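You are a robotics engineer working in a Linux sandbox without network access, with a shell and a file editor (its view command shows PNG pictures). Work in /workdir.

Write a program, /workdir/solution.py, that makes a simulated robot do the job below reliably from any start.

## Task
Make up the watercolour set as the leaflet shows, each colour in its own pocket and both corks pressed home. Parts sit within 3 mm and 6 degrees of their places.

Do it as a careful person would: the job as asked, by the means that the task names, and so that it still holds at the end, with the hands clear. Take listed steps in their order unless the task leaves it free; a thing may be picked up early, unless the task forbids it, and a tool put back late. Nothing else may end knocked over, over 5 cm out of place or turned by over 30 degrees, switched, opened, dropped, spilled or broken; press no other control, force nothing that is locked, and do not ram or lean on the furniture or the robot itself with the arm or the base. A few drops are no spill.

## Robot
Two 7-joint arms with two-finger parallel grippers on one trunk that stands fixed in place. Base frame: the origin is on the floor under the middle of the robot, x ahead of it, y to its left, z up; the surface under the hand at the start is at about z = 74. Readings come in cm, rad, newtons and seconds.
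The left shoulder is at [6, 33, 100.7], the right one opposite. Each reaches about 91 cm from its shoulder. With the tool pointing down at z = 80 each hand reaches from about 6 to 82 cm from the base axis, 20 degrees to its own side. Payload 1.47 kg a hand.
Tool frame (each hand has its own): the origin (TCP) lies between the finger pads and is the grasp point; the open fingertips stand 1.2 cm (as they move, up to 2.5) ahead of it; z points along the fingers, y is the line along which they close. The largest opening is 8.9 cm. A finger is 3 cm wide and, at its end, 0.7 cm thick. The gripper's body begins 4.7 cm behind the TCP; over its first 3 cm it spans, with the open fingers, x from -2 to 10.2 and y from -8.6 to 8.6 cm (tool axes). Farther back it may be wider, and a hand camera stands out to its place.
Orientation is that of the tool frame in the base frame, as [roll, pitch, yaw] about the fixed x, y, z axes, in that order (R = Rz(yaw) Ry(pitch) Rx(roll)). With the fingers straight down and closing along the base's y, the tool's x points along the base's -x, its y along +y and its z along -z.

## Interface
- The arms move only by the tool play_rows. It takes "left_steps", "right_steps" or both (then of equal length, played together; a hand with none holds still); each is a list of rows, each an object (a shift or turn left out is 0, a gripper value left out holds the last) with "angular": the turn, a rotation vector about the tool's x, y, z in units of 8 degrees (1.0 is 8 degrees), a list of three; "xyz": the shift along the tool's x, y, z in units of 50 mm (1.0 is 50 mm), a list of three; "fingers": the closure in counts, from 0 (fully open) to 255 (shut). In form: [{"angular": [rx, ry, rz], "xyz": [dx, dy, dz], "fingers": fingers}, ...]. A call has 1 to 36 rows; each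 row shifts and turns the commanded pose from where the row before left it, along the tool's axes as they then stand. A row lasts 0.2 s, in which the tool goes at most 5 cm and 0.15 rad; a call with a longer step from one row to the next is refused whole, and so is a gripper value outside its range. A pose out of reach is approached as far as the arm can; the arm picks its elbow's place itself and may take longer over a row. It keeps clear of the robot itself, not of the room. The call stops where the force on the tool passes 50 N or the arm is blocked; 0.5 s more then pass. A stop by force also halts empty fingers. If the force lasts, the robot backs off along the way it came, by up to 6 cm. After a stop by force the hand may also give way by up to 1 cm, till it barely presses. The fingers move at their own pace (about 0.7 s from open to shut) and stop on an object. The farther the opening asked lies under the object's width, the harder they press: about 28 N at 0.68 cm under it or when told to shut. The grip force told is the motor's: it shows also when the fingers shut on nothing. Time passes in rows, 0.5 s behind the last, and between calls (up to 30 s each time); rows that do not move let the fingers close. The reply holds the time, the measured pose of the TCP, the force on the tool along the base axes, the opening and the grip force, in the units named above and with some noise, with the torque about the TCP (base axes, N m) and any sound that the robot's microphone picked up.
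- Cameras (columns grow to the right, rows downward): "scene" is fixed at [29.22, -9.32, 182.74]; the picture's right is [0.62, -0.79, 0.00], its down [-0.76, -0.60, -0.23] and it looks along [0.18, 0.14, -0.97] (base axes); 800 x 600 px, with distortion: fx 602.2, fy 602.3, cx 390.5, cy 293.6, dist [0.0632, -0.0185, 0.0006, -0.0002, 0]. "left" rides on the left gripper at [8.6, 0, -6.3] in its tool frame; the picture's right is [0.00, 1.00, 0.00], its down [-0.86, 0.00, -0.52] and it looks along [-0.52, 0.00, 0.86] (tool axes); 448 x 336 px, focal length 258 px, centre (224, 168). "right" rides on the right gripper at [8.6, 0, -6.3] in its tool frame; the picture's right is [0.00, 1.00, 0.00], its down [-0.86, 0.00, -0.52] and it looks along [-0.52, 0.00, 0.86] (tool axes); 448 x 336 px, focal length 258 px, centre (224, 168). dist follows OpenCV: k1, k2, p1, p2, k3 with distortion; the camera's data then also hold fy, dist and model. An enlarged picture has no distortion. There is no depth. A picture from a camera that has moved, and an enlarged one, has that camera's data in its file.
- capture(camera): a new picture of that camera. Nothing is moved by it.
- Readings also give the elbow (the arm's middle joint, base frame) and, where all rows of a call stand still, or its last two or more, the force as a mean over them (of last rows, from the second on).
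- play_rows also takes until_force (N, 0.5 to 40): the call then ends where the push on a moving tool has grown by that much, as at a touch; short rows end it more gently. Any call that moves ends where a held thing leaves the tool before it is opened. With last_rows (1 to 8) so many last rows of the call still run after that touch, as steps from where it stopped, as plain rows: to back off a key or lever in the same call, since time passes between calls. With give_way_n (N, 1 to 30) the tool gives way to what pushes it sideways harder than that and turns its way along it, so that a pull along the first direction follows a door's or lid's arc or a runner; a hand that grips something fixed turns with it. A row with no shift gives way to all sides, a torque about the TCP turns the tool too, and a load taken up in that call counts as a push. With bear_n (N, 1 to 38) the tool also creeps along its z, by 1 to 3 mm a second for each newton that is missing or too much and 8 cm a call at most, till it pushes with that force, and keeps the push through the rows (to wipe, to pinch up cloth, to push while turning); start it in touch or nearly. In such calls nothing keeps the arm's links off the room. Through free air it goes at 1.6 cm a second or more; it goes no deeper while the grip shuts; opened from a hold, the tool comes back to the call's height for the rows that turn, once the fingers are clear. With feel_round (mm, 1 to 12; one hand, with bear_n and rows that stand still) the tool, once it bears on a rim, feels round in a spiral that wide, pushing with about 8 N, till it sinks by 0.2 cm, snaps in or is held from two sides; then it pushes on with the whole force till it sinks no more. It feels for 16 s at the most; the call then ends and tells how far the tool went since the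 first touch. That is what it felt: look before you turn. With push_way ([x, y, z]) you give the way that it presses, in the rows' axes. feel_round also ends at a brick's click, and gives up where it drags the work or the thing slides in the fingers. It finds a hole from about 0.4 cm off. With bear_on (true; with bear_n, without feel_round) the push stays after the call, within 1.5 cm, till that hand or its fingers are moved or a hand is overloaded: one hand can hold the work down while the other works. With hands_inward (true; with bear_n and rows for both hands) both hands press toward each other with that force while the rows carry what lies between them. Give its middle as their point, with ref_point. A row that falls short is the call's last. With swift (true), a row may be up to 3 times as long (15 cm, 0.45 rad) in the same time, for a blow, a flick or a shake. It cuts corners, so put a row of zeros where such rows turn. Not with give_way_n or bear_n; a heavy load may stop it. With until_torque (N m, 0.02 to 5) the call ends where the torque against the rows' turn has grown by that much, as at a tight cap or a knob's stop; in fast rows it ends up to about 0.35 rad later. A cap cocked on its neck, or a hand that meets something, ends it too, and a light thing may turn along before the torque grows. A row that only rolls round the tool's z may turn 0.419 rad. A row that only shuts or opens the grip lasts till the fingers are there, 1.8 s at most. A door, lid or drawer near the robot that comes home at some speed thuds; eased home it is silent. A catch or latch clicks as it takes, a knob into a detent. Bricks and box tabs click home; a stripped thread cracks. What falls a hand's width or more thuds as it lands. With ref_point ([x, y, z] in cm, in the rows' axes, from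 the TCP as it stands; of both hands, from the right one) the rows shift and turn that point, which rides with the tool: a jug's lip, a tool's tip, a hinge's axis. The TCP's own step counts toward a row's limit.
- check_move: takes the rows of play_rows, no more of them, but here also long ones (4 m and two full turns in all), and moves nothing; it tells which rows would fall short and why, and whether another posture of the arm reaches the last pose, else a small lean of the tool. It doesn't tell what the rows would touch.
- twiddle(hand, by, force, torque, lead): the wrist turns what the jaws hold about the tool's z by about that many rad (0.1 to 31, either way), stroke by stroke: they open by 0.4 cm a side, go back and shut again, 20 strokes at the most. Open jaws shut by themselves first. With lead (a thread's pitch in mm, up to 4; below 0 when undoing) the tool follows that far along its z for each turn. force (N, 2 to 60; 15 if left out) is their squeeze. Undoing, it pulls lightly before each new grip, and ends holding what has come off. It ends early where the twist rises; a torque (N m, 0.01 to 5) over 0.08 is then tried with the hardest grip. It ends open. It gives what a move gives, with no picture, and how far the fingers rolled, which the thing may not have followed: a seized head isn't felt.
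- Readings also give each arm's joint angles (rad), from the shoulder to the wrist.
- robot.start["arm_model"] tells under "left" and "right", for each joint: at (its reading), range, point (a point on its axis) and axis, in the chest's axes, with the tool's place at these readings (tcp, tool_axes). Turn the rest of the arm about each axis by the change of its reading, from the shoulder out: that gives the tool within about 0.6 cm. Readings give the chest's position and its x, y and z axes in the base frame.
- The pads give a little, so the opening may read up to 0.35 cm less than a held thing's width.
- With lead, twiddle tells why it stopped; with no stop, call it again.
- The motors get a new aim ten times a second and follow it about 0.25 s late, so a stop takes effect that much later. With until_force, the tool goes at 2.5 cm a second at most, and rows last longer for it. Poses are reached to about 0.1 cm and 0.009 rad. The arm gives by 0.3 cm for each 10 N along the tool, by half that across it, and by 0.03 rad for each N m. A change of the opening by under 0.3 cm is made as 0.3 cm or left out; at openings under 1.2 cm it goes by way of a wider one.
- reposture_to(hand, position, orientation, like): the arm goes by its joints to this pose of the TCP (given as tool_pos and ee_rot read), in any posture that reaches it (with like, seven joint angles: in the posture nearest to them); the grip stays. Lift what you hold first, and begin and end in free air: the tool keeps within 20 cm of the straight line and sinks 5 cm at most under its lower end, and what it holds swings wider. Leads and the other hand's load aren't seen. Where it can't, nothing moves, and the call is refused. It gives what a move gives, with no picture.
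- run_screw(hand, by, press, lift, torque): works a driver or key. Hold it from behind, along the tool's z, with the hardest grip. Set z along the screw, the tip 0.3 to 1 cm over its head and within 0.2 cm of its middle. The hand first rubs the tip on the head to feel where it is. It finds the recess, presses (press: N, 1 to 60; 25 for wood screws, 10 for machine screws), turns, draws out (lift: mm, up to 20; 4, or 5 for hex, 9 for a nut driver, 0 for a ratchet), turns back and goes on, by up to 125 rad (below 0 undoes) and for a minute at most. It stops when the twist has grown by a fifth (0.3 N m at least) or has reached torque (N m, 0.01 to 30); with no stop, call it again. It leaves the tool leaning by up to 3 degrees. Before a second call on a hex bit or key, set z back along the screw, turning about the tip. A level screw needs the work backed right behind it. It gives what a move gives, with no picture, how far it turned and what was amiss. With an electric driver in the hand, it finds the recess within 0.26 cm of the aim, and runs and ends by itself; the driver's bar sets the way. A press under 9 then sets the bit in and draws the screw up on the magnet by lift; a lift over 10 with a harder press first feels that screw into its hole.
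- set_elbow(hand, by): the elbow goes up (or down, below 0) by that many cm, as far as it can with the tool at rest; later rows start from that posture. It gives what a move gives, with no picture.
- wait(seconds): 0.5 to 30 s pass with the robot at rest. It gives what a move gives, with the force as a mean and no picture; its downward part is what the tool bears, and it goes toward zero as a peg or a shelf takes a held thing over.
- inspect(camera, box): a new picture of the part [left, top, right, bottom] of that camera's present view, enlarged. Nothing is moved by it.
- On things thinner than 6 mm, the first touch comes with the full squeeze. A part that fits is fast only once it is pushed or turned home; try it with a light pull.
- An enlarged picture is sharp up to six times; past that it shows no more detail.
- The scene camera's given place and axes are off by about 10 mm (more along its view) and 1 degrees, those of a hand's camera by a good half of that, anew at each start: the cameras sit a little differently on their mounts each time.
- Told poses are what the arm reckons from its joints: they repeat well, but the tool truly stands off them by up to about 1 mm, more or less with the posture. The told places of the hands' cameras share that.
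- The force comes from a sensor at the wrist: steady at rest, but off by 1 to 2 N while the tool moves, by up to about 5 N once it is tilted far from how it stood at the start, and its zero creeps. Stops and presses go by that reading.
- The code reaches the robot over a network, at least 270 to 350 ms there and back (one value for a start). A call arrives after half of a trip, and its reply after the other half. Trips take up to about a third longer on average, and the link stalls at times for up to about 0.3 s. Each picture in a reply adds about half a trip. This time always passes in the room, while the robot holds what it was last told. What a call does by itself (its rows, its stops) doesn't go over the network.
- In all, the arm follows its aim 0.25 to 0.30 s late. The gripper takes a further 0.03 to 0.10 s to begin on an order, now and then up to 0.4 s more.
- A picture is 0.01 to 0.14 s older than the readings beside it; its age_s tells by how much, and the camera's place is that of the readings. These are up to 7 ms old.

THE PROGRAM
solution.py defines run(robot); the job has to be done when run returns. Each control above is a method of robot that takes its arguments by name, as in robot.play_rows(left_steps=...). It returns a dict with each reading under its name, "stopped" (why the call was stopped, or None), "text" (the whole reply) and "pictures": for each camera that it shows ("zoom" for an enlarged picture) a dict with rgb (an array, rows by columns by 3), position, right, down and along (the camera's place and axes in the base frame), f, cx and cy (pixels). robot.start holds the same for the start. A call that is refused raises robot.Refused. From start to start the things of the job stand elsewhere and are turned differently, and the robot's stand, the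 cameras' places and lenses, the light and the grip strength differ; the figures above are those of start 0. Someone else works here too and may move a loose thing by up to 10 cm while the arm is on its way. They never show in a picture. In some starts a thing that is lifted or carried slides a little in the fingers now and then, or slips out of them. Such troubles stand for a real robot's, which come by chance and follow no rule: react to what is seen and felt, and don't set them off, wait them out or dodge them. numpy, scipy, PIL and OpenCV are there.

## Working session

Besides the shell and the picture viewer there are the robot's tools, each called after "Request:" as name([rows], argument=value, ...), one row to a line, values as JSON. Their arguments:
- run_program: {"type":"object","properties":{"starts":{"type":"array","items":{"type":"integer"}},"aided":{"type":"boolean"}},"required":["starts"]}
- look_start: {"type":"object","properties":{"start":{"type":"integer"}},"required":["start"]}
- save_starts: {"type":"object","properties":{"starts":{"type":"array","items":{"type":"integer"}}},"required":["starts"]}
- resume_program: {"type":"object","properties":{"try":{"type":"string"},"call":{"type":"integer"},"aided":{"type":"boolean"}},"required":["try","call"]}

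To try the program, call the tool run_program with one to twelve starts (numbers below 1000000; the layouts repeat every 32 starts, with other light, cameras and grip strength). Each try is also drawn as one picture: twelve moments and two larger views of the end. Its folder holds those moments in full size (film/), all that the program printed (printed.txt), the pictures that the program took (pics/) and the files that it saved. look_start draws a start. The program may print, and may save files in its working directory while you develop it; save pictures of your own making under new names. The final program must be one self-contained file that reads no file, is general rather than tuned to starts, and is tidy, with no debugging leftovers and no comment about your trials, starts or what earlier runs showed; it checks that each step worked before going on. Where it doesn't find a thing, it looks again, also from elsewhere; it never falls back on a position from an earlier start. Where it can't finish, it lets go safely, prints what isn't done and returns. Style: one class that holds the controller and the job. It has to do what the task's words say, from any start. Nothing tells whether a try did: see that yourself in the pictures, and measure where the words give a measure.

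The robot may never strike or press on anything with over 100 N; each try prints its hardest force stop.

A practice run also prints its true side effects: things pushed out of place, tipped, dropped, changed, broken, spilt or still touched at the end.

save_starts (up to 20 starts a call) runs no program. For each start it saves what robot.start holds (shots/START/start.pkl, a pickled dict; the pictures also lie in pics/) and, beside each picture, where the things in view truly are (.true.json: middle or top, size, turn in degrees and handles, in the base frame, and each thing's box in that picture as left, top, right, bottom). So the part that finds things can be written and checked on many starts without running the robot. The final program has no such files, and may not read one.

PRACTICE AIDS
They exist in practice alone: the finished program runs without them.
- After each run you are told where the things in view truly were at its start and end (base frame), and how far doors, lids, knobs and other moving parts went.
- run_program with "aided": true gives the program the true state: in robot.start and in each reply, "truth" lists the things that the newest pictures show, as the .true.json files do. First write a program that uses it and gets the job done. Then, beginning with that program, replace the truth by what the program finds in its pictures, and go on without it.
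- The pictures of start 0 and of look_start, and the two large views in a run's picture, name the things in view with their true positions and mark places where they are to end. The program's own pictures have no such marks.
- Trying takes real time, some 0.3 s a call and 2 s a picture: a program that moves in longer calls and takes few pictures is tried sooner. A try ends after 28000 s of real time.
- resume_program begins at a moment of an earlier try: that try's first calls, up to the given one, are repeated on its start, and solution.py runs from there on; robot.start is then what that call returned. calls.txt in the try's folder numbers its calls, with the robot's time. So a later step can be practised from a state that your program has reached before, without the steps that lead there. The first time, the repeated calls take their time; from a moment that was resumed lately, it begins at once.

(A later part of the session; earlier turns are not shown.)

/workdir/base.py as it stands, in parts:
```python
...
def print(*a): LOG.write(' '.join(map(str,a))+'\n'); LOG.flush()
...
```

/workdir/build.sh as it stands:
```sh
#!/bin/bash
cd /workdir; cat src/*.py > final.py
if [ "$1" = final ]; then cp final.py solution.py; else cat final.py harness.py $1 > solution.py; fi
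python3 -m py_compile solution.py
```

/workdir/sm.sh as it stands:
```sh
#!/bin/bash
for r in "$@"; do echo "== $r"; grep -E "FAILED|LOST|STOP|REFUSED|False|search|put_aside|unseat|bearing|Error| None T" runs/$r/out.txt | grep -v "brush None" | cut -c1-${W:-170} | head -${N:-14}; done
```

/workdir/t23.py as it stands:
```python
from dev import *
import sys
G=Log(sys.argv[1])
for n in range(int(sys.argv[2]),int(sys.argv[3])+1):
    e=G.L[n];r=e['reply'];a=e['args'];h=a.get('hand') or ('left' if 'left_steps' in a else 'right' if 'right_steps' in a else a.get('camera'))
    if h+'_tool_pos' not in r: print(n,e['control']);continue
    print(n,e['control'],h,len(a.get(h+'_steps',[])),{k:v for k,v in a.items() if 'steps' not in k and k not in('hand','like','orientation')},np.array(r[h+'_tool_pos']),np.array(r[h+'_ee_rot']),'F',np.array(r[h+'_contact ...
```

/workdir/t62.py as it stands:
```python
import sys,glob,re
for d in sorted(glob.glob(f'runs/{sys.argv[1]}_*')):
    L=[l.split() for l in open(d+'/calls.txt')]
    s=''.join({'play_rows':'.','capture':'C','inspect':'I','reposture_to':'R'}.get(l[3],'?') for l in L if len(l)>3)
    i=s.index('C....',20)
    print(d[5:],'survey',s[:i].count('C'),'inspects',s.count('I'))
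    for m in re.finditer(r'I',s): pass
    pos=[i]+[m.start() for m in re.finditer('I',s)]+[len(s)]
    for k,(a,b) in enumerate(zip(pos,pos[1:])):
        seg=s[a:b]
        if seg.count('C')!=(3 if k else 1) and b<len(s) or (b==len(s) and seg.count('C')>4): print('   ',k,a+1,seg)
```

View /tmp/s.png

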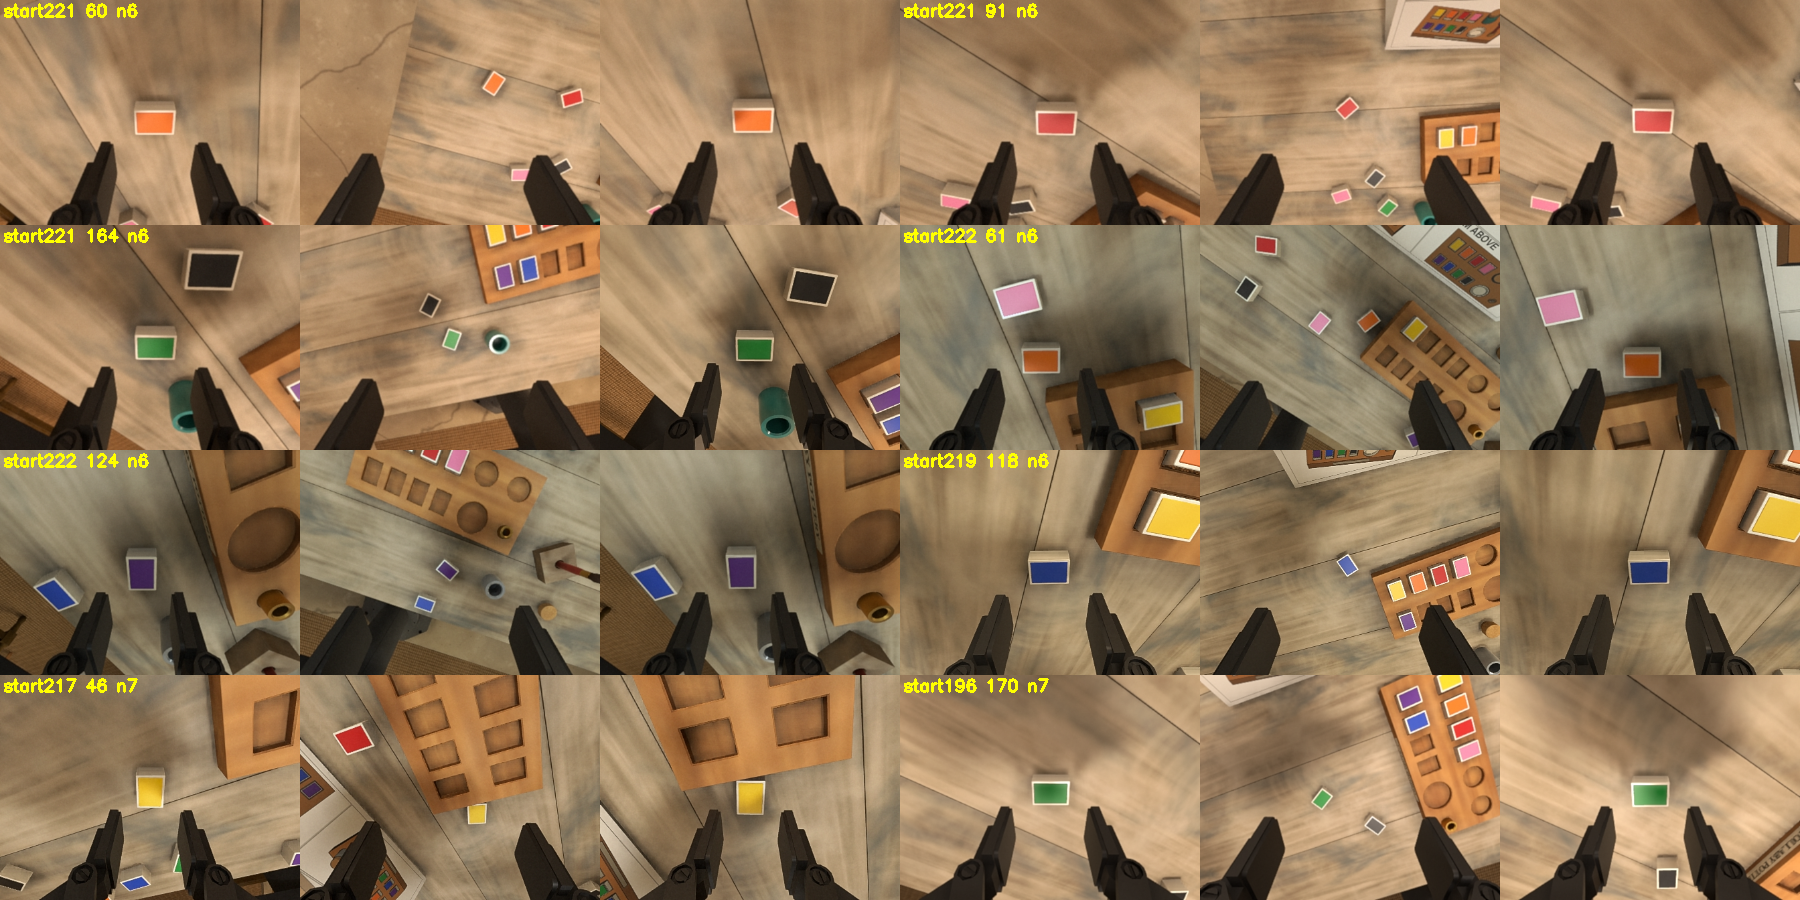

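```bash
cd /workdir; python3 - <<'E'
for run,n in (('221',60),('221',91),('221',164),('222',61),('222',124),('219',118),('217',46),('196',170),('220',46)):
    L=[l.split() for l in open(f'runs/030_start{run}/calls.txt')];t=[float(l[1]) for l in L]
    print(run,n,[(round(t[i]-t[i-1],1)) if L[i][3]=='play_rows' else L[i][3][0] for i in range(n-1,n+9)])
E
python3 t23.py 029_start134 90 97; grep -B2 -A7 "^\[95 " runs/029_start134/out.txt | cut -c1-200
```

```text
221 60 ['c', 1.4, 2.7, 1.3, 1.4, 1.3, 3.7, 'c', 12.4, 'c']
221 91 ['c', 1.5, 2.6, 1.3, 1.8, 1.3, 3.1, 'c', 12.0, 'c']
221 164 ['c', 1.6, 2.7, 1.8, 1.8, 1.4, 3.9, 'c', 12.1, 'c']
222 61 ['c', 1.6, 2.6, 1.2, 1.2, 1.3, 2.8, 'c', 11.8, 'c']
222 124 ['c', 1.3, 2.7, 1.7, 1.6, 1.2, 3.3, 'c', 11.7, 'c']
219 118 ['c', 1.6, 2.7, 1.5, 1.5, 1.3, 3.9, 'c', 12.4, 'c']
217 46 ['c', 1.5, 2.6, 1.4, 1.5, 2.2, 1.3, 4.7, 'c', 3.5]
196 170 ['c', 1.4, 2.7, 1.8, 1.5, 2.6, 1.3, 2.8, 'c', 10.5]
220 46 ['c', 1.7, 2.7, 1.8, 1.5, 3.5, 'i', 'c', 1.7, 4.5]
90 play_rows right 17 {} [38.67 25.   82.3 ] [-3.14  0.    0.73] F [-0.6  0.3  0.3] op 4.99 q [-1.53 -1.09  2.14  1.19  0.89  1.29 -0.07] 
91 capture
92 play_rows right 1 {} [38.42 25.11 81.3 ] [-3.14 -0.    0.75] F [-0.6  0.1  0.3] op 4.99 q [-1.53 -1.1   2.15  1.2   0.9   1.27 -0.09] 
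93 play_rows right 9 {'until_force': 5} [38.46 25.05 77.34] [-3.14  0.    0.75] F [-0.4 -0.1  0.2] op 4.99 q [-1.53 -1.16  2.18  1.21  0.93  1.21 -0.11] 
94 play_rows right 1 {} [38.47 25.05 77.36] [-3.14  0.    0.75] F [-0.6  0.   0.2] op 2.8 q [-1.53 -1.16  2.18  1.22  0.93  1.21 -0.11] 
95 play_rows right 1 {} [38.47 25.05 77.36] [-3.14  0.    0.75] F [-0.5  0.1  0.2] op 4.4 q [-1.53 -1.16  2.18  1.22  0.93  1.21 -0.11] 
96 play_rows right 2 {} [38.42 25.07 82.37] [-3.14 -0.    0.75] F [-0.3  0.2  0.4] op 4.4 q [-1.52 -1.09  2.13  1.19  0.9   1.29 -0.09] 
97 play_rows right 23 {} [ 49.97 -48.01 107.94] [-3.14 -0.   -0.  ] F [-0.6 -0.1 -0.2] op 4.4 q [-0.92 -0.06  0.56  1.77  0.03  1.42 -0.35] 
[89 204s] plan red pan {cost:0.37 hand:right grasp:{turn:0.00 tilt:0.00 height:0.95 ahead:0.00 width:3.60} play:1.40 heading:0.73 put_heading:-0.70 goal:None}
[91 208s]   observe (red pan <38.38 25.09 74.00 y43.4 t0.0> ) (pink pan <46.50 26.34 74.00 y52.1 t0.0> )
[95 216s]     holding LOST 4.40
[96 217s]   take red pan False 4.40
[96 217s] pick red pan False 4.40 None
[99 228s]   get_ready right (-1.83 0.47 1.82 1.75 -0.46 1.52 0.04)
[109 257s]     fit_fallen red pan 0.83 [42.07 16.11 74.9 ] [-0. -0.  1.]
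[109 257s]   examine red pan [42.02 16.1  74.9 ] ([42.07 16.11 74.9 ] [-0. -0.  1.]) 
[109 257s] retrieve red pan True 38.22
[109 257s] plan red pan {cost:0.45 hand:left grasp:{turn:0.00 tilt:0.00 height:0.95 ahead:0.00 width:3.60} play:1.40 heading:0.78 put_heading:-0.70 goal:None}
```

```bash
cd /workdir; ./build.sh; awk 'length>120' final.py
```

```text
(no output)
```

Request:
run_program(starts=[221,222,299,331,310,323,293,295,301,306,311,319])

```text
start 221: the program ran to its end; ended at 813 s after 367 calls; force stops 0; side effects: none; picture: runs/032_start221/film.png
truly, at the start (base frame, cm): beech paint block middle [63.9, 0.8, 76.1], turned -87.0 degrees; yellow paint pan middle [62.4, 31.5, 74.9], turned -130.0 degrees; orange paint pan middle [62.2, 48.8, 74.9], turned -106.0 degrees; red paint pan middle [71.3, 29.0, 74.9], turned 34.0 degrees; pink paint pan middle [54.3, 32.3, 74.9], turned 17.0 degrees; purple paint pan middle [45.7, 2.3, 74.9], turned 117.0 degrees; blue paint pan middle [51.1, -6.2, 74.9], turned -107.0 degrees; green paint pan middle [51.0, 22.7, 74.9], turned -130.0 degrees; black paint pan middle [58.1, 25.3, 74.9], turned -130.0 degrees; teal water jar middle [49.1, 14.8, 76.0], turned 172.0 degrees; grey water jar middle [76.6, -2.1, 76.0], turned -43.0 degrees; mixing dish middle [65.8, -43.3, 74.9], turned -149.0 degrees; wash brush middle [60.6, -29.6, 80.9], turned -110.0 degrees; cork stopper middle [55.0, -22.0, 75.0], turned 76.0 degrees; cork stopper middle [51.6, -14.1, 75.0], turned 93.0 degrees; drilled brush block middle [60.6, -29.6, 75.5], turned -110.0 degrees
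truly, at the end (base frame, cm): beech paint block middle [63.9, 0.8, 76.1], turned -87.0 degrees; yellow paint pan middle [66.7, 12.5, 76.7], turned -87.0 degrees; orange paint pan middle [67.0, 8.5, 76.7], turned 92.0 degrees; red paint pan middle [67.2, 4.5, 76.7], turned -87.0 degrees; pink paint pan middle [67.4, 0.5, 76.7], turned -88.0 degrees; purple paint pan middle [60.0, 12.2, 76.7], turned -87.0 degrees; blue paint pan middle [60.2, 8.3, 76.7], turned -87.0 degrees; green paint pan middle [60.4, 4.2, 76.7], turned 92.0 degrees; black paint pan middle [60.5, 0.2, 76.7], turned 93.0 degrees; teal water jar middle [67.8, -4.6, 77.8], turned -56.0 degrees; grey water jar middle [68.1, -10.6, 77.8], turned -22.0 degrees; mixing dish middle [60.6, -5.7, 76.7], turned -82.0 degrees; wash brush middle [61.0, -11.7, 82.1], turned -94.0 degrees; cork stopper middle [68.1, -10.6, 80.0], turned 69.0 degrees; cork stopper middle [67.8, -4.6, 80.0], turned 97.0 degrees; drilled brush block middle [60.6, -29.6, 75.5], turned -110.0 degrees
The set is made up.

start 222: the program ran to its end; ended at 522 s after 262 calls; force stops 0; side effects: none; picture: runs/032_start222/film.png
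truly, at the start (base frame, cm): beech paint block middle [67.7, -9.8, 76.1], turned -93.0 degrees; yellow paint pan middle [53.2, -7.0, 74.9], turned -44.0 degrees; orange paint pan middle [62.4, 9.6, 74.9], turned -108.0 degrees; red paint pan middle [67.8, 30.0, 74.9], turned -151.0 degrees; pink paint pan middle [62.4, 15.5, 74.9], turned -94.0 degrees; purple paint pan middle [53.9, -14.9, 74.9], turned 154.0 degrees; blue paint pan middle [45.4, -13.5, 74.9], turned -1.0 degrees; green paint pan middle [77.2, 36.3, 74.9], turned 141.0 degrees; black paint pan middle [59.7, 29.2, 74.9], turned -93.0 degrees; teal water jar middle [81.9, -27.5, 76.0], turned -170.0 degrees; grey water jar middle [53.5, -24.4, 76.0], turned -17.0 degrees; mixing dish middle [72.5, -59.3, 74.9], turned 86.0 degrees; wash brush middle [61.6, -33.5, 80.9], turned -53.0 degrees; cork stopper middle [79.0, -16.6, 75.0], turned -168.0 degrees; cork stopper middle [52.2, -36.8, 75.0], turned -164.0 degrees; drilled brush block middle [61.6, -33.5, 75.5], turned -53.0 degrees
truly, at the end (base frame, cm): beech paint block middle [67.7, -9.8, 76.1], turned -93.0 degrees; yellow paint pan middle [71.7, 1.6, 76.7], turned -93.0 degrees; orange paint pan middle [71.6, -2.4, 76.7], turned -93.0 degrees; red paint pan middle [71.3, -6.4, 76.7], turned -93.0 degrees; pink paint pan middle [71.1, -10.4, 76.7], turned -93.0 degrees; purple paint pan middle [65.0, 2.0, 76.7], turned 87.0 degrees; blue paint pan middle [64.8, -2.0, 76.7], turned 87.0 degrees; green paint pan middle [64.6, -6.0, 76.7], turned 87.0 degrees; black paint pan middle [64.3, -10.0, 76.7], turned -93.0 degrees; teal water jar middle [71.1, -15.6, 77.8], turned -174.0 degrees; grey water jar middle [70.8, -21.6, 77.8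], turned 28.0 degrees; mixing dish middle [63.8, -15.9, 76.7], turned 154.0 degrees; wash brush middle [63.5, -22.0, 82.1], turned -42.0 degrees; cork stopper middle [70.8, -21.6, 80.0], turned -174.0 degrees; cork stopper middle [71.1, -15.6, 80.0], turned -142.0 degrees; drilled brush block middle [61.6, -33.5, 75.5], turned -53.0 degrees
The set is made up.

start 299: the program ran to its end; ended at 516 s after 256 calls; force stops 0; side effects: none; picture: runs/032_start299/film.png
truly, at the start (base frame, cm): beech paint block middle [67.7, -6.5, 76.1], turned -94.0 degrees; yellow paint pan middle [65.1, 39.4, 74.9], turned -82.0 degrees; orange paint pan middle [69.5, 31.6, 74.9], turned -116.0 degrees; red paint pan middle [55.9, -17.8, 74.9], turned -109.0 degrees; pink paint pan middle [61.5, 19.0, 74.9], turned -65.0 degrees; purple paint pan middle [61.3, 32.3, 74.9], turned 161.0 degrees; blue paint pan middle [64.6, 12.1, 74.9], turned 81.0 degrees; green paint pan middle [54.0, 9.7, 74.9], turned 30.0 degrees; black paint pan middle [58.5, 43.8, 74.9], turned -57.0 degrees; teal water jar middle [58.9, -36.4, 76.0], turned 93.0 degrees; grey water jar middle [55.0, -6.3, 76.0], turned -16.0 degrees; mixing dish middle [56.3, -47.2, 74.9], turned -159.0 degrees; wash brush middle [78.2, -33.1, 80.9], turned -104.0 degrees; cork stopper middle [48.2, 7.5, 75.0], turned 163.0 degrees; cork stopper middle [83.0, -16.6, 75.0], turned 151.0 degrees; leaflet middle [91.5, 13.5, 87.3], turned -93.0 degrees
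truly, at the end (base frame, cm): beech paint block middle [67.8, -6.5, 76.1], turned -94.0 degrees; yellow paint pan middle [72.0, 4.8, 76.7], turned -94.0 degrees; orange paint pan middle [71.7, 0.8, 76.7], turned -93.0 degrees; red paint pan middle [71.5, -3.1, 76.7], turned -94.0 degrees; pink paint pan middle [71.1, -7.1, 76.7], turned -93.0 degrees; purple paint pan middle [65.2, 5.2, 76.7], turned 86.0 degrees; blue paint pan middle [64.9, 1.3, 76.7], turned 87.0 degrees; green paint pan middle [64.7, -2.7, 76.7], turned -94.0 degrees; black paint pan middle [64.4, -6.7, 76.7], turned -94.0 degrees; teal water jar middle [71.1, -12.3, 77.8], turned 145.0 degrees; grey water jar middle [70.7, -18.3, 77.8], turned -1.0 degrees; mixing dish middle [63.8, -12.6, 76.7], turned -94.0 degrees; wash brush middle [63.3, -18.7, 82.1], turned -89.0 degrees; cork stopper middle [71.1, -12.3, 80.0], turned 136.0 degrees; cork stopper middle [70.7, -18.3, 80.0], turned 152.0 degrees
The set is made up.

start 331: the program ran to its end; ended at 515 s after 258 calls; force stops 0; side effects: none; picture: runs/032_start331/film.png
truly, at the start (base frame, cm): beech paint block middle [67.7, -6.5, 76.1], turned -94.0 degrees; yellow paint pan middle [65.1, 39.4, 74.9], turned -82.0 degrees; orange paint pan middle [69.5, 31.6, 74.9], turned -116.0 degrees; red paint pan middle [55.9, -17.8, 74.9], turned -109.0 degrees; pink paint pan middle [61.5, 19.0, 74.9], turned -65.0 degrees; purple paint pan middle [61.3, 32.3, 74.9], turned 161.0 degrees; blue paint pan middle [64.6, 12.1, 74.9], turned 81.0 degrees; green paint pan middle [54.0, 9.7, 74.9], turned 30.0 degrees; black paint pan middle [58.5, 43.8, 74.9], turned -57.0 degrees; teal water jar middle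 [58.9, -36.4, 76.0], turned 93.0 degrees; grey water jar middle [55.0, -6.3, 76.0], turned -16.0 degrees; mixing dish middle [56.3, -47.2, 74.9], turned -159.0 degrees; wash brush middle [78.2, -33.1, 80.9], turned -104.0 degrees; cork stopper middle [48.2, 7.5, 75.0], turned 163.0 degrees; cork stopper middle [83.0, -16.6, 75.0], turned 151.0 degrees
truly, at the end (base frame, cm): beech paint block middle [67.8, -6.5, 76.1], turned -94.0 degrees; yellow paint pan middle [71.9, 4.8, 76.7], turned -94.0 degrees; orange paint pan middle [71.7, 0.8, 76.7], turned -94.0 degrees; red paint pan middle [71.5, -3.2, 76.7], turned -93.0 degrees; pink paint pan middle [71.1, -7.2, 76.7], turned -94.0 degrees; purple paint pan middle [65.2, 5.2, 76.7], turned 86.0 degrees; blue paint pan middle [64.9, 1.3, 76.7], turned 86.0 degrees; green paint pan middle [64.6, -2.7, 76.7], turned -94.0 degrees; black paint pan middle [64.3, -6.7, 76.7], turned -94.0 degrees; teal water jar middle [71.1, -12.3, 77.8], turned 124.0 degrees; grey water jar middle [70.7, -18.3, 77.8], turned -1.0 degrees; mixing dish middle [63.8, -12.7, 76.7], turned -97.0 degrees; wash brush middle [63.4, -18.6, 82.1], turned -90.0 degrees; cork stopper middle [71.1, -12.3, 80.0], turned 137.0 degrees; cork stopper middle [70.7, -18.3, 80.0], turned 152.0 degrees
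The set is made up.

start 310: the program ran to its end; ended at 521 s after 265 calls; force stops 0; side effects: none; picture: runs/032_start310/film.png
truly, at the start (base frame, cm): beech paint block middle [57.8, -17.3, 76.1], turned -82.0 degrees; yellow paint pan middle [52.0, 23.1, 74.9], turned -116.0 degrees; orange paint pan middle [54.6, 30.7, 74.9], turned -21.0 degrees; red paint pan middle [60.7, 4.3, 74.9], turned 109.0 degrees; pink paint pan middle [52.9, 8.2, 74.9], turned 179.0 degrees; purple paint pan middle [36.8, -11.8, 74.9], turned -71.0 degrees; blue paint pan middle [42.7, -8.2, 74.9], turned 127.0 degrees; green paint pan middle [62.0, 16.4, 74.9], turned -51.0 degrees; black paint pan middle [42.6, 29.0, 74.9], turned 172.0 degrees; teal water jar middle [62.5, -49.0, 76.0], turned 173.0 degrees; grey water jar middle [72.8, -31.1, 76.0], turned -163.0 degrees; mixing dish middle [49.4, -50.4, 74.9], turned 80.0 degrees; wash brush middle [69.0, -41.4, 80.9], turned -71.0 degrees; cork stopper middle [43.1, -27.5, 75.0], turned -145.0 degrees; cork stopper middle [46.5, -39.9, 75.0], turned -21.0 degrees; drilled brush block middle [69.0, -41.4, 75.5], turned -71.0 degrees
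truly, at the end (base frame, cm): beech paint block middle [57.8, -17.3, 76.1], turned -82.0 degrees; yellow paint pan middle [59.5, -5.4, 76.7], turned -82.0 degrees; orange paint pan middle [60.1, -9.4, 76.7], turned -82.0 degrees; red paint pan middle [60.7, -13.3, 76.7], turned 98.0 degrees; pink paint pan middle [61.2, -17.2, 76.7], turned 98.0 degrees; purple paint pan middle [52.8, -6.4, 76.7], turned -82.0 degrees; blue paint pan middle [53.4, -10.4, 76.7], turned 98.0 degrees; green paint pan middle [54.0, -14.3, 76.7], turned -82.0 degrees; black paint pan middle [54.5, -18.3, 76.7], turned 98.0 degrees; teal water jar middle [62.3, -22.3, 77.8], turned -161.0 degrees; grey water jar middle [63.1, -28.3, 77.8], turned 155.0 degrees; mixing dish middle [55.2, -24.2, 76.7], turned 141.0 degrees; wash brush middle [56.1, -30.1, 82.1], turned -60.0 degrees; cork stopper middle [62.3, -22.3, 80.0], turned -142.0 degrees; cork stopper middle [63.1, -28.3, 80.0], turned -6.0 degrees; drilled brush block middle [69.0, -41.4, 75.5], turned -71.0 degrees
The set is made up.

start 323: the program ran to its end; ended at 497 s after 258 calls; force stops 0; side effects: none; picture: runs/032_start323/film.png
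truly, at the start (base frame, cm): beech paint block middle [46.9, -7.3, 76.1], turned -94.0 degrees; yellow paint pan middle [58.1, 39.5, 74.9], turned -65.0 degrees; orange paint pan middle [62.3, 2.1, 74.9], turned 164.0 degrees; red paint pan middle [60.5, 18.0, 74.9], turned 165.0 degrees; pink paint pan middle [42.5, 16.7, 74.9], turned -26.0 degrees; purple paint pan middle [74.0, 22.1, 74.9], turned -54.0 degrees; blue paint pan middle [54.8, 18.1, 74.9], turned -80.0 degrees; green paint pan middle [73.5, 5.3, 74.9], turned 135.0 degrees; black paint pan middle [47.9, 26.7, 74.9], turned 34.0 degrees; teal water jar middle [52.0, -46.8, 76.0], turned 17.0 degrees; grey water jar middle [75.0, -13.6, 76.0], turned 141.0 degrees; mixing dish middle [71.9, -44.8, 74.9], turned -166.0 degrees; wash brush middle [68.9, -28.8, 80.9], turned -86.0 degrees; cork stopper middle [45.2, -27.4, 75.0], turned 79.0 degrees; cork stopper middle [54.8, -29.8, 75.0], turned 45.0 degrees; drilled brush block middle [68.9, -28.8, 75.5], turned -86.0 degrees
truly, at the end (base frame, cm): beech paint block middle [46.9, -7.3, 76.1], turned -94.0 degrees; yellow paint pan middle [51.2, 4.0, 76.7], turned -94.0 degrees; orange paint pan middle [50.9, 0.0, 76.7], turned 86.0 degrees; red paint pan middle [50.5, -4.0, 76.7], turned 86.0 degrees; pink paint pan middle [50.3, -8.0, 76.7], turned -94.0 degrees; purple paint pan middle [44.3, 4.5, 76.7], turned -94.0 degrees; blue paint pan middle [44.0, 0.5, 76.7], turned -94.0 degrees; green paint pan middle [43.8, -3.5, 76.7], turned 86.0 degrees; black paint pan middle [43.5, -7.5, 76.7], turned -94.0 degrees; teal water jar middle [50.1, -13.1, 77.8], turned 88.0 degrees; grey water jar middle [49.7, -19.1, 77.8], turned 173.0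 degrees; mixing dish middle [42.8, -13.4, 76.7], turned -113.0 degrees; wash brush middle [42.4, -19.4, 82.1], turned -70.0 degrees; cork stopper middle [49.7, -19.1, 80.0], turned 73.0 degrees; cork stopper middle [50.1, -13.1, 80.0], turned 66.0 degrees; drilled brush block middle [69.0, -28.7, 75.5], turned -86.0 degrees
The set is made up.

start 293: the program ran to its end; ended at 587 s after 280 calls; force stops 0; side effects: none; picture: runs/032_start293/film.png
truly, at the start (base frame, cm): beech paint block middle [57.9, -7.5, 76.1], turned 87.0 degrees; yellow paint pan middle [44.5, -10.4, 74.9], turned -54.0 degrees; orange paint pan middle [37.6, 4.3, 74.9], turned -162.0 degrees; red paint pan middle [54.0, 13.0, 74.9], turned 46.0 degrees; pink paint pan middle [44.4, 1.1, 74.9], turned -78.0 degrees; purple paint pan middle [47.5, 29.9, 74.9], turned -75.0 degrees; blue paint pan middle [68.9, 26.9, 74.9], turned 110.0 degrees; green paint pan middle [44.1, 16.0, 74.9], turned 177.0 degrees; black paint pan middle [37.3, -6.7, 74.9], turned 104.0 degrees; teal water jar middle [49.4, -43.0, 76.0], turned -89.0 degrees; grey water jar middle [44.9, -56.7, 76.0], turned -67.0 degrees; mixing dish middle [44.2, -28.0, 74.9], turned -2.0 degrees; wash brush middle [61.4, -39.8, 80.9], turned -80.0 degrees; cork stopper middle [58.8, -31.6, 75.0], turned 142.0 degrees; cork stopper middle [37.5, -14.2, 75.0], turned 153.0 degrees; drilled brush block middle [61.4, -39.8, 75.5], turned -80.0 degrees
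truly, at the end (base frame, cm): beech paint block middle [57.9, -7.5, 76.1], turned 87.0 degrees; yellow paint pan middle [53.9, -18.9, 76.7], turned -93.0 degrees; orange paint pan middle [54.1, -14.9, 76.7], turned -93.0 degrees; red paint pan middle [54.3, -10.9, 76.7], turned -94.0 degrees; pink paint pan middle [54.6, -7.0, 76.7], turned -93.0 degrees; purple paint pan middle [60.7, -19.3, 76.7], turned -93.0 degrees; blue paint pan middle [60.9, -15.3, 76.7], turned 87.0 degrees; green paint pan middle [61.1, -11.3, 76.7], turned 87.0 degrees; black paint pan middle [61.4, -7.3, 76.7], turned 87.0 degrees; teal water jar middle [54.7, -1.7, 77.8], turned -29.0 degrees; grey water jar middle [55.0, 4.3, 77.8], turned 13.0 degrees; mixing dish middle [61.8, -1.3, 76.7], turned 35.0 degrees; wash brush middle [62.2, 4.6, 82.1], turned -40.0 degrees; cork stopper middle [54.7, -1.7, 80.0], turned -157.0 degrees; cork stopper middle [55.0, 4.3, 80.0], turned 158.0 degrees; drilled brush block middle [61.4, -39.8, 75.5], turned -80.0 degrees
The set is made up.

start 295: the program ran to its end; ended at 638 s after 316 calls; force stops 0; side effects: none; picture: runs/032_start295/film.png
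truly, at the start (base frame, cm): beech paint block middle [57.5, -7.2, 76.1], turned 87.0 degrees; yellow paint pan middle [75.5, 13.8, 74.9], turned 29.0 degrees; orange paint pan middle [38.3, 2.8, 74.9], turned -28.0 degrees; red paint pan middle [63.4, 30.6, 74.9], turned 175.0 degrees; pink paint pan middle [40.9, 15.4, 74.9], turned -169.0 degrees; purple paint pan middle [47.4, 16.5, 74.9], turned -72.0 degrees; blue paint pan middle [44.2, -3.0, 74.9], turned -5.0 degrees; green paint pan middle [53.7, 24.8, 74.9], turned 86.0 degrees; black paint pan middle [57.6, 17.2, 74.9], turned -1.0 degrees; teal water jar middle [70.8, -12.7, 76.0], turned 96.0 degrees; grey water jar middle [37.9, -33.4, 76.0], turned -24.0 degrees; mixing dish middle [63.5, -48.3, 74.9], turned -100.0 degrees; wash brush middle [58.0, -33.2, 80.9], turned -75.0 degrees; cork stopper middle [47.8, -27.3, 75.0], turned 61.0 degrees; cork stopper middle [72.4, -34.4, 75.0], turned 116.0 degrees; drilled brush block middle [58.0, -33.2, 75.5], turned -75.0 degrees
truly, at the end (base frame, cm): beech paint block middle [57.5, -7.2, 76.1], turned 87.0 degrees; yellow paint pan middle [53.4, -18.6, 76.7], turned 87.0 degrees; orange paint pan middle [53.7, -14.6, 76.7], turned -93.0 degrees; red paint pan middle [54.0, -10.6, 76.7], turned 87.0 degrees; pink paint pan middle [54.2, -6.6, 76.7], turned 86.0 degrees; purple paint pan middle [60.3, -19.0, 76.7], turned -93.0 degrees; blue paint pan middle [60.5, -14.9, 76.7], turned 87.0 degrees; green paint pan middle [60.8, -11.0, 76.7], turned 87.0 degrees; black paint pan middle [60.9, -7.0, 76.7], turned -93.0 degrees; teal water jar middle [54.3, -1.3, 77.8], turned 125.0 degrees; grey water jar middle [54.7, 4.7, 77.8], turned 33.0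 degrees; mixing dish middle [61.5, -1.0, 76.7], turned -40.0 degrees; wash brush middle [61.8, 5.0, 82.1], turned -42.0 degrees; cork stopper middle [54.7, 4.7, 80.0], turned 91.0 degrees; cork stopper middle [54.3, -1.3, 80.0], turned 151.0 degrees; drilled brush block middle [58.0, -33.2, 75.5], turned -75.0 degrees
The set is made up.

start 301: the program ran to its end; ended at 541 s after 266 calls; force stops 0; side effects: none; picture: runs/032_start301/film.png
truly, at the start (base frame, cm): beech paint block middle [55.9, -13.9, 76.1], turned -87.0 degrees; yellow paint pan middle [44.3, 11.6, 74.9], turned 2.0 degrees; orange paint pan middle [65.9, 8.3, 74.9], turned 76.0 degrees; red paint pan middle [47.0, 35.0, 74.9], turned 88.0 degrees; pink paint pan middle [52.8, 18.6, 74.9], turned 70.0 degrees; purple paint pan middle [39.2, 22.2, 74.9], turned 65.0 degrees; blue paint pan middle [70.5, -10.1, 74.9], turned -179.0 degrees; green paint pan middle [41.9, -18.1, 74.9], turned 49.0 degrees; black paint pan middle [65.8, 26.1, 74.9], turned 72.0 degrees; teal water jar middle [71.6, -19.8, 76.0], turned -54.0 degrees; grey water jar middle [37.0, -40.0, 76.0], turned -94.0 degrees; mixing dish middle [54.1, -47.0, 74.9], turned -82.0 degrees; wash brush middle [56.0, -37.0, 80.9], turned -107.0 degrees; cork stopper middle [44.5, -26.1, 75.0], turned 174.0 degrees; cork stopper middle [40.1, -0.8, 75.0], turned 150.0 degrees; drilled brush block middle [56.0, -37.0, 75.5], turned -107.0 degrees
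truly, at the end (base frame, cm): beech paint block middle [56.0, -13.9, 76.1], turned -87.0 degrees; yellow paint pan middle [58.7, -2.2, 76.7], turned -86.0 degrees; orange paint pan middle [58.9, -6.2, 76.7], turned 93.0 degrees; red paint pan middle [59.1, -10.2, 76.7], turned -86.0 degrees; pink paint pan middle [59.4, -14.2, 76.7], turned -87.0 degrees; purple paint pan middle [51.9, -2.6, 76.7], turned 93.0 degrees; blue paint pan middle [52.1, -6.6, 76.7], turned -87.0 degrees; green paint pan middle [52.4, -10.5, 76.7], turned 93.0 degrees; black paint pan middle [52.6, -14.6, 76.7], turned -87.0 degrees; teal water jar middle [59.9, -19.3, 77.8], turned -67.0 degrees; grey water jar middle [60.3, -25.3, 77.8], turned -28.0 degrees; mixing dish middle [52.7, -20.5, 76.7], turned 8.0 degrees; wash brush middle [53.1, -26.5, 82.1], turned -94.0 degrees; cork stopper middle [60.3, -25.3, 80.0], turned 177.0 degrees; cork stopper middle [59.9, -19.3, 80.0], turned 121.0 degrees; drilled brush block middle [56.0, -36.9, 75.5], turned -107.0 degrees
The set is made up.

start 306: the program ran to its end; ended at 616 s after 285 calls; force stops 0; side effects: none; picture: runs/032_start306/film.png
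truly, at the start (base frame, cm): beech paint block middle [69.4, 6.6, 76.1], turned -90.0 degrees; yellow paint pan middle [56.0, 13.2, 74.9], turned 76.0 degrees; orange paint pan middle [48.8, 39.0, 74.9], turned 46.0 degrees; red paint pan middle [63.5, 29.5, 74.9], turned -101.0 degrees; pink paint pan middle [55.5, 25.0, 74.9], turned 78.0 degrees; purple paint pan middle [49.9, 2.7, 74.9], turned 52.0 degrees; blue paint pan middle [48.5, 15.8, 74.9], turned 88.0 degrees; green paint pan middle [74.0, 26.2, 74.9], turned -62.0 degrees; black paint pan middle [55.0, 38.2, 74.9], turned -168.0 degrees; teal water jar middle [54.5, -4.7, 76.0], turned 78.0 degrees; grey water jar middle [62.1, -29.4, 76.0], turned -101.0 degrees; mixing dish middle [58.7, -15.9, 74.9], turned 138.0 degrees; wash brush middle [69.5, -20.4, 80.9], turned -92.0 degrees; cork stopper middle [88.2, -20.7, 75.0], turned 142.0 degrees; cork stopper middle [71.3, -27.6, 75.0], turned -88.0 degrees; drilled brush block middle [69.5, -20.4, 75.5], turned -92.0 degrees
truly, at the end (base frame, cm): beech paint block middle [69.5, 6.6, 76.1], turned -90.0 degrees; yellow paint pan middle [73.0, 18.2, 76.7], turned 90.0 degrees; orange paint pan middle [73.0, 14.1, 76.7], turned -91.0 degrees; red paint pan middle [72.9, 10.1, 76.7], turned 89.0 degrees; pink paint pan middle [72.9, 6.1, 76.7], turned -90.0 degrees; purple paint pan middle [66.2, 18.2, 76.7], turned 89.0 degrees; blue paint pan middle [66.2, 14.2, 76.7], turned 90.0 degrees; green paint pan middle [66.2, 10.1, 76.7], turned -90.0 degrees; black paint pan middle [66.1, 6.1, 76.7], turned 90.0 degrees; teal water jar middle [73.1, 1.0, 77.8], turned 107.0 degrees; grey water jar middle [73.0, -5.0, 77.8], turned -68.0 degrees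; mixing dish middle [65.9, 0.2, 76.7], turned 165.0 degrees; wash brush middle [65.8, -5.8, 82.1], turned -78.0 degrees; cork stopper middle [73.0, -5.0, 80.0], turned 157.0 degrees; cork stopper middle [73.1, 1.0, 80.0], turned -126.0 degrees
The set is made up.

start 311: the program ran to its end; ended at 639 s after 304 calls; force stops 0; side effects: none; picture: runs/032_start311/film.png
truly, at the start (base frame, cm): beech paint block middle [55.5, -18.2, 76.1], turned 3.0 degrees; yellow paint pan middle [48.6, 1.3, 74.9], turned 160.0 degrees; orange paint pan middle [56.2, -5.8, 74.9], turned -60.0 degrees; red paint pan middle [48.0, -5.6, 74.9], turned -64.0 degrees; pink paint pan middle [70.1, 4.2, 74.9], turned 84.0 degrees; purple paint pan middle [46.2, 12.2, 74.9], turned -115.0 degrees; blue paint pan middle [54.9, 1.1, 74.9], turned -59.0 degrees; green paint pan middle [36.9, 11.6, 74.9], turned 73.0 degrees; black paint pan middle [62.1, 23.8, 74.9], turned 99.0 degrees; teal water jar middle [41.8, -51.4, 76.0], turned -42.0 degrees; grey water jar middle [54.8, -30.3, 76.0], turned 15.0 degrees; mixing dish middle [61.0, -50.3, 74.9], turned 21.0 degrees; wash brush middle [66.4, -38.1, 80.9], turned -94.0 degrees; cork stopper middle [54.2, -46.7, 75.0], turned -10.0 degrees; cork stopper middle [41.3, -32.8, 75.0], turned 13.0 degrees; drilled brush block middle [66.4, -38.1, 75.5], turned -94.0 degrees
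truly, at the end (base frame, cm): beech paint block middle [55.5, -18.2, 76.1], turned 3.0 degrees; yellow paint pan middle [43.8, -15.4, 76.7], turned -177.0 degrees; orange paint pan middle [47.8, -15.2, 76.7], turned 3.0 degrees; red paint pan middle [51.8, -15.0, 76.7], turned 3.0 degrees; pink paint pan middle [55.8, -14.8, 76.7], turned -177.0 degrees; purple paint pan middle [44.1, -22.1, 76.7], turned -177.0 degrees; blue paint pan middle [48.1, -22.0, 76.7], turned 3.0 degrees; green paint pan middle [52.1, -21.8, 76.7], turned 3.0 degrees; black paint pan middle [56.0, -21.6, 76.7], turned -177.0 degrees; teal water jar middle [61.0, -14.3, 77.8], turned 4.0 degrees; grey water jar middle [67.0, -14.0, 77.8], turned 30.0 degrees; mixing dish middle [62.1, -21.5, 76.7], turned 5.0 degrees; wash brush middle [68.1, -21.2, 82.1], turned -79.0 degrees; cork stopper middle [61.0, -14.3, 80.0], turned 24.0 degrees; cork stopper middle [67.0, -14.0, 80.0], turned 29.0 degrees; drilled brush block middle [66.4, -38.1, 75.5], turned -94.0 degrees
The set is made up.

start 319: the program ran to its end; ended at 588 s after 282 calls; force stops 0; side effects: none; picture: runs/032_start319/film.png
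truly, at the start (base frame, cm): beech paint block middle [65.5, -17.2, 76.1], turned -70.0 degrees; yellow paint pan middle [64.0, 10.5, 74.9], turned -179.0 degrees; orange paint pan middle [45.8, 7.6, 74.9], turned 149.0 degrees; red paint pan middle [46.2, 1.4, 74.9], turned -58.0 degrees; pink paint pan middle [55.5, 14.1, 74.9], turned -109.0 degrees; purple paint pan middle [69.1, 6.2, 74.9], turned 100.0 degrees; blue paint pan middle [76.9, 26.0, 74.9], turned 59.0 degrees; green paint pan middle [44.0, 15.5, 74.9], turned 65.0 degrees; black paint pan middle [62.7, 19.9, 74.9], turned -31.0 degrees; teal water jar middle [48.6, -45.8, 76.0], turned -175.0 degrees; grey water jar middle [43.4, -28.5, 76.0], turned 40.0 degrees; mixing dish middle [56.9, -56.9, 74.9], turned 165.0 degrees; wash brush middle [72.7, -39.6, 80.9], turned -80.0 degrees; cork stopper middle [55.1, -44.1, 75.0], turned -69.0 degrees; cork stopper middle [44.3, -16.7, 75.0], turned 78.0 degrees; drilled brush block middle [72.7, -39.6, 75.5], turned -80.0 degrees
truly, at the end (base frame, cm): beech paint block middle [65.5, -17.2, 76.1], turned -70.0 degrees; yellow paint pan middle [64.8, -5.1, 76.7], turned 110.0 degrees; orange paint pan middle [66.2, -8.9, 76.7], turned 110.0 degrees; red paint pan middle [67.5, -12.7, 76.7], turned 110.0 degrees; pink paint pan middle [68.8, -16.4, 76.7], turned 110.0 degrees; purple paint pan middle [58.4, -7.4, 76.7], turned 110.0 degrees; blue paint pan middle [59.8, -11.2, 76.7], turned -71.0 degrees; green paint pan middle [61.1, -15.0, 76.7], turned -71.0 degrees; black paint pan middle [62.5, -18.7, 76.7], turned -70.0 degrees; teal water jar middle [70.8, -21.2, 77.8], turned -134.0 degrees; grey water jar middle [72.9, -26.9, 77.8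], turned 9.0 degrees; mixing dish middle [64.3, -24.4, 76.7], turned 169.0 degrees; wash brush middle [66.3, -30.1, 82.1], turned -72.0 degrees; cork stopper middle [70.8, -21.2, 80.0], turned -46.0 degrees; cork stopper middle [72.9, -26.9, 80.0], turned 75.0 degrees; drilled brush block middle [72.7, -39.6, 75.5], turned -80.0 degrees
The set is made up.
```

```bash
cd /workdir; N=40 W=150 ./sm.sh $(ls runs | grep ^032) | grep -v "is_seated\|travel FAILED\|pick .* False\|search .* True"; python3 t62.py 032 | grep inspects | paste - - -
```

```text
== 032_start221
[50 118s]     STOP play_rows stopped in row 3 (left hand): the held thing left the tool; the commanded pose is now the measured one
[51 119s]     holding LOST 3.32
[51 119s]   take yellow pan False 3.32
[124 275s]     STOP play_rows stopped in row 7 (left hand): the held thing left the tool; the commanded pose is now the measured one
[125 276s]   holding LOST 3.40
[125 276s] insert purple pan False 
[160 379s]     STOP play_rows stopped in row 3 (left hand): the held thing left the tool; the commanded pose is now the measured one
[161 381s]     holding LOST 3.36
[161 381s]   take purple pan False 3.36
[226 520s]     bearing_point [ 2.11  0.98 -0.  ]
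[239 543s]     STOP play_rows stopped in row 4 (left hand): the held thing left the tool; the commanded pose is now the measured one
[240 544s]   holding LOST 4.56
[240 544s] insert teal jar False 
== 032_start222
== 032_start293
== 032_start295
[197 415s]     bearing_point [ 1.55  1.42 -0.  ]
[202 422s]     bearing_point [ 1.21  2.13 -0.  ]
[221 457s]     bearing_point [-0.27 -0.73  0.  ]
[226 464s]     bearing_point [ 1.7   1.65 -0.  ]
[231 472s]     bearing_point [ 1.43  1.43 -0.  ]
== 032_start299
== 032_start301
[263 537s]   REFUSED reposture_to it found no way there; nothing moved
== 032_start306
[50 119s]     holding LOST 3.36
[51 120s]   take yellow pan False 3.36
== 032_start310
[113 233s]     bearing_point [ 1.16 -0.07  0.  ]
== 032_start311
[67 157s]     holding LOST 4.39
[68 158s]   take yellow pan False 4.39
[162 352s]     bearing_point [ 1.13 -2.28  0.  ]
== 032_start319
[3 9s]   REFUSED reposture_to it found no way there; nothing moved
== 032_start323
== 032_start331
032_start221 survey 18 inspects 14	032_start222 survey 18 inspects 14	032_start293 survey 25 inspects 14
032_start295 survey 25 inspects 14	032_start299 survey 18 inspects 14	032_start301 survey 18 inspects 14
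032_start306 survey 18 inspects 14	032_start310 survey 18 inspects 14	032_start311 survey 25 inspects 14
032_start319 survey 25 inspects 14	032_start323 survey 18 inspects 14	032_start331 survey 18 inspects 14
```

```bash
cd /workdir; cp -r src src_v032; ./build.sh final; cmp final.py solution.py && md5sum solution.py; awk 'length>120' solution.py | wc -l; tail -22 solution.py; ls runs | sed 's/.*start//' | sort -n | uniq | awk '$1>=340 && $1<1000' | xargs
```

```text
4c8e53c6b75e5e515eeda3092c7bd863  solution.py
0
                    self.bring(name)
                except self.robot.Refused as refusal:
                    print(f"A move with the {name} was refused: {refusal}")
                self.give_up_load()

    def run(self):
        try:
            for hand in SIDE:
                self.get_ready(hand)
            if self.survey():
                self.assemble()
                self.review()
                self.assemble()
            self.use(None)
        except self.robot.Refused as refusal:
            print(f"A move was refused: {refusal}")
        missing = [name for name in PARTS if name not in self.placed]
        print("Not done: " + ", ".join(missing) if missing else "The set is made up.")


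def run(robot):
    WatercolourJob(robot).run()
```

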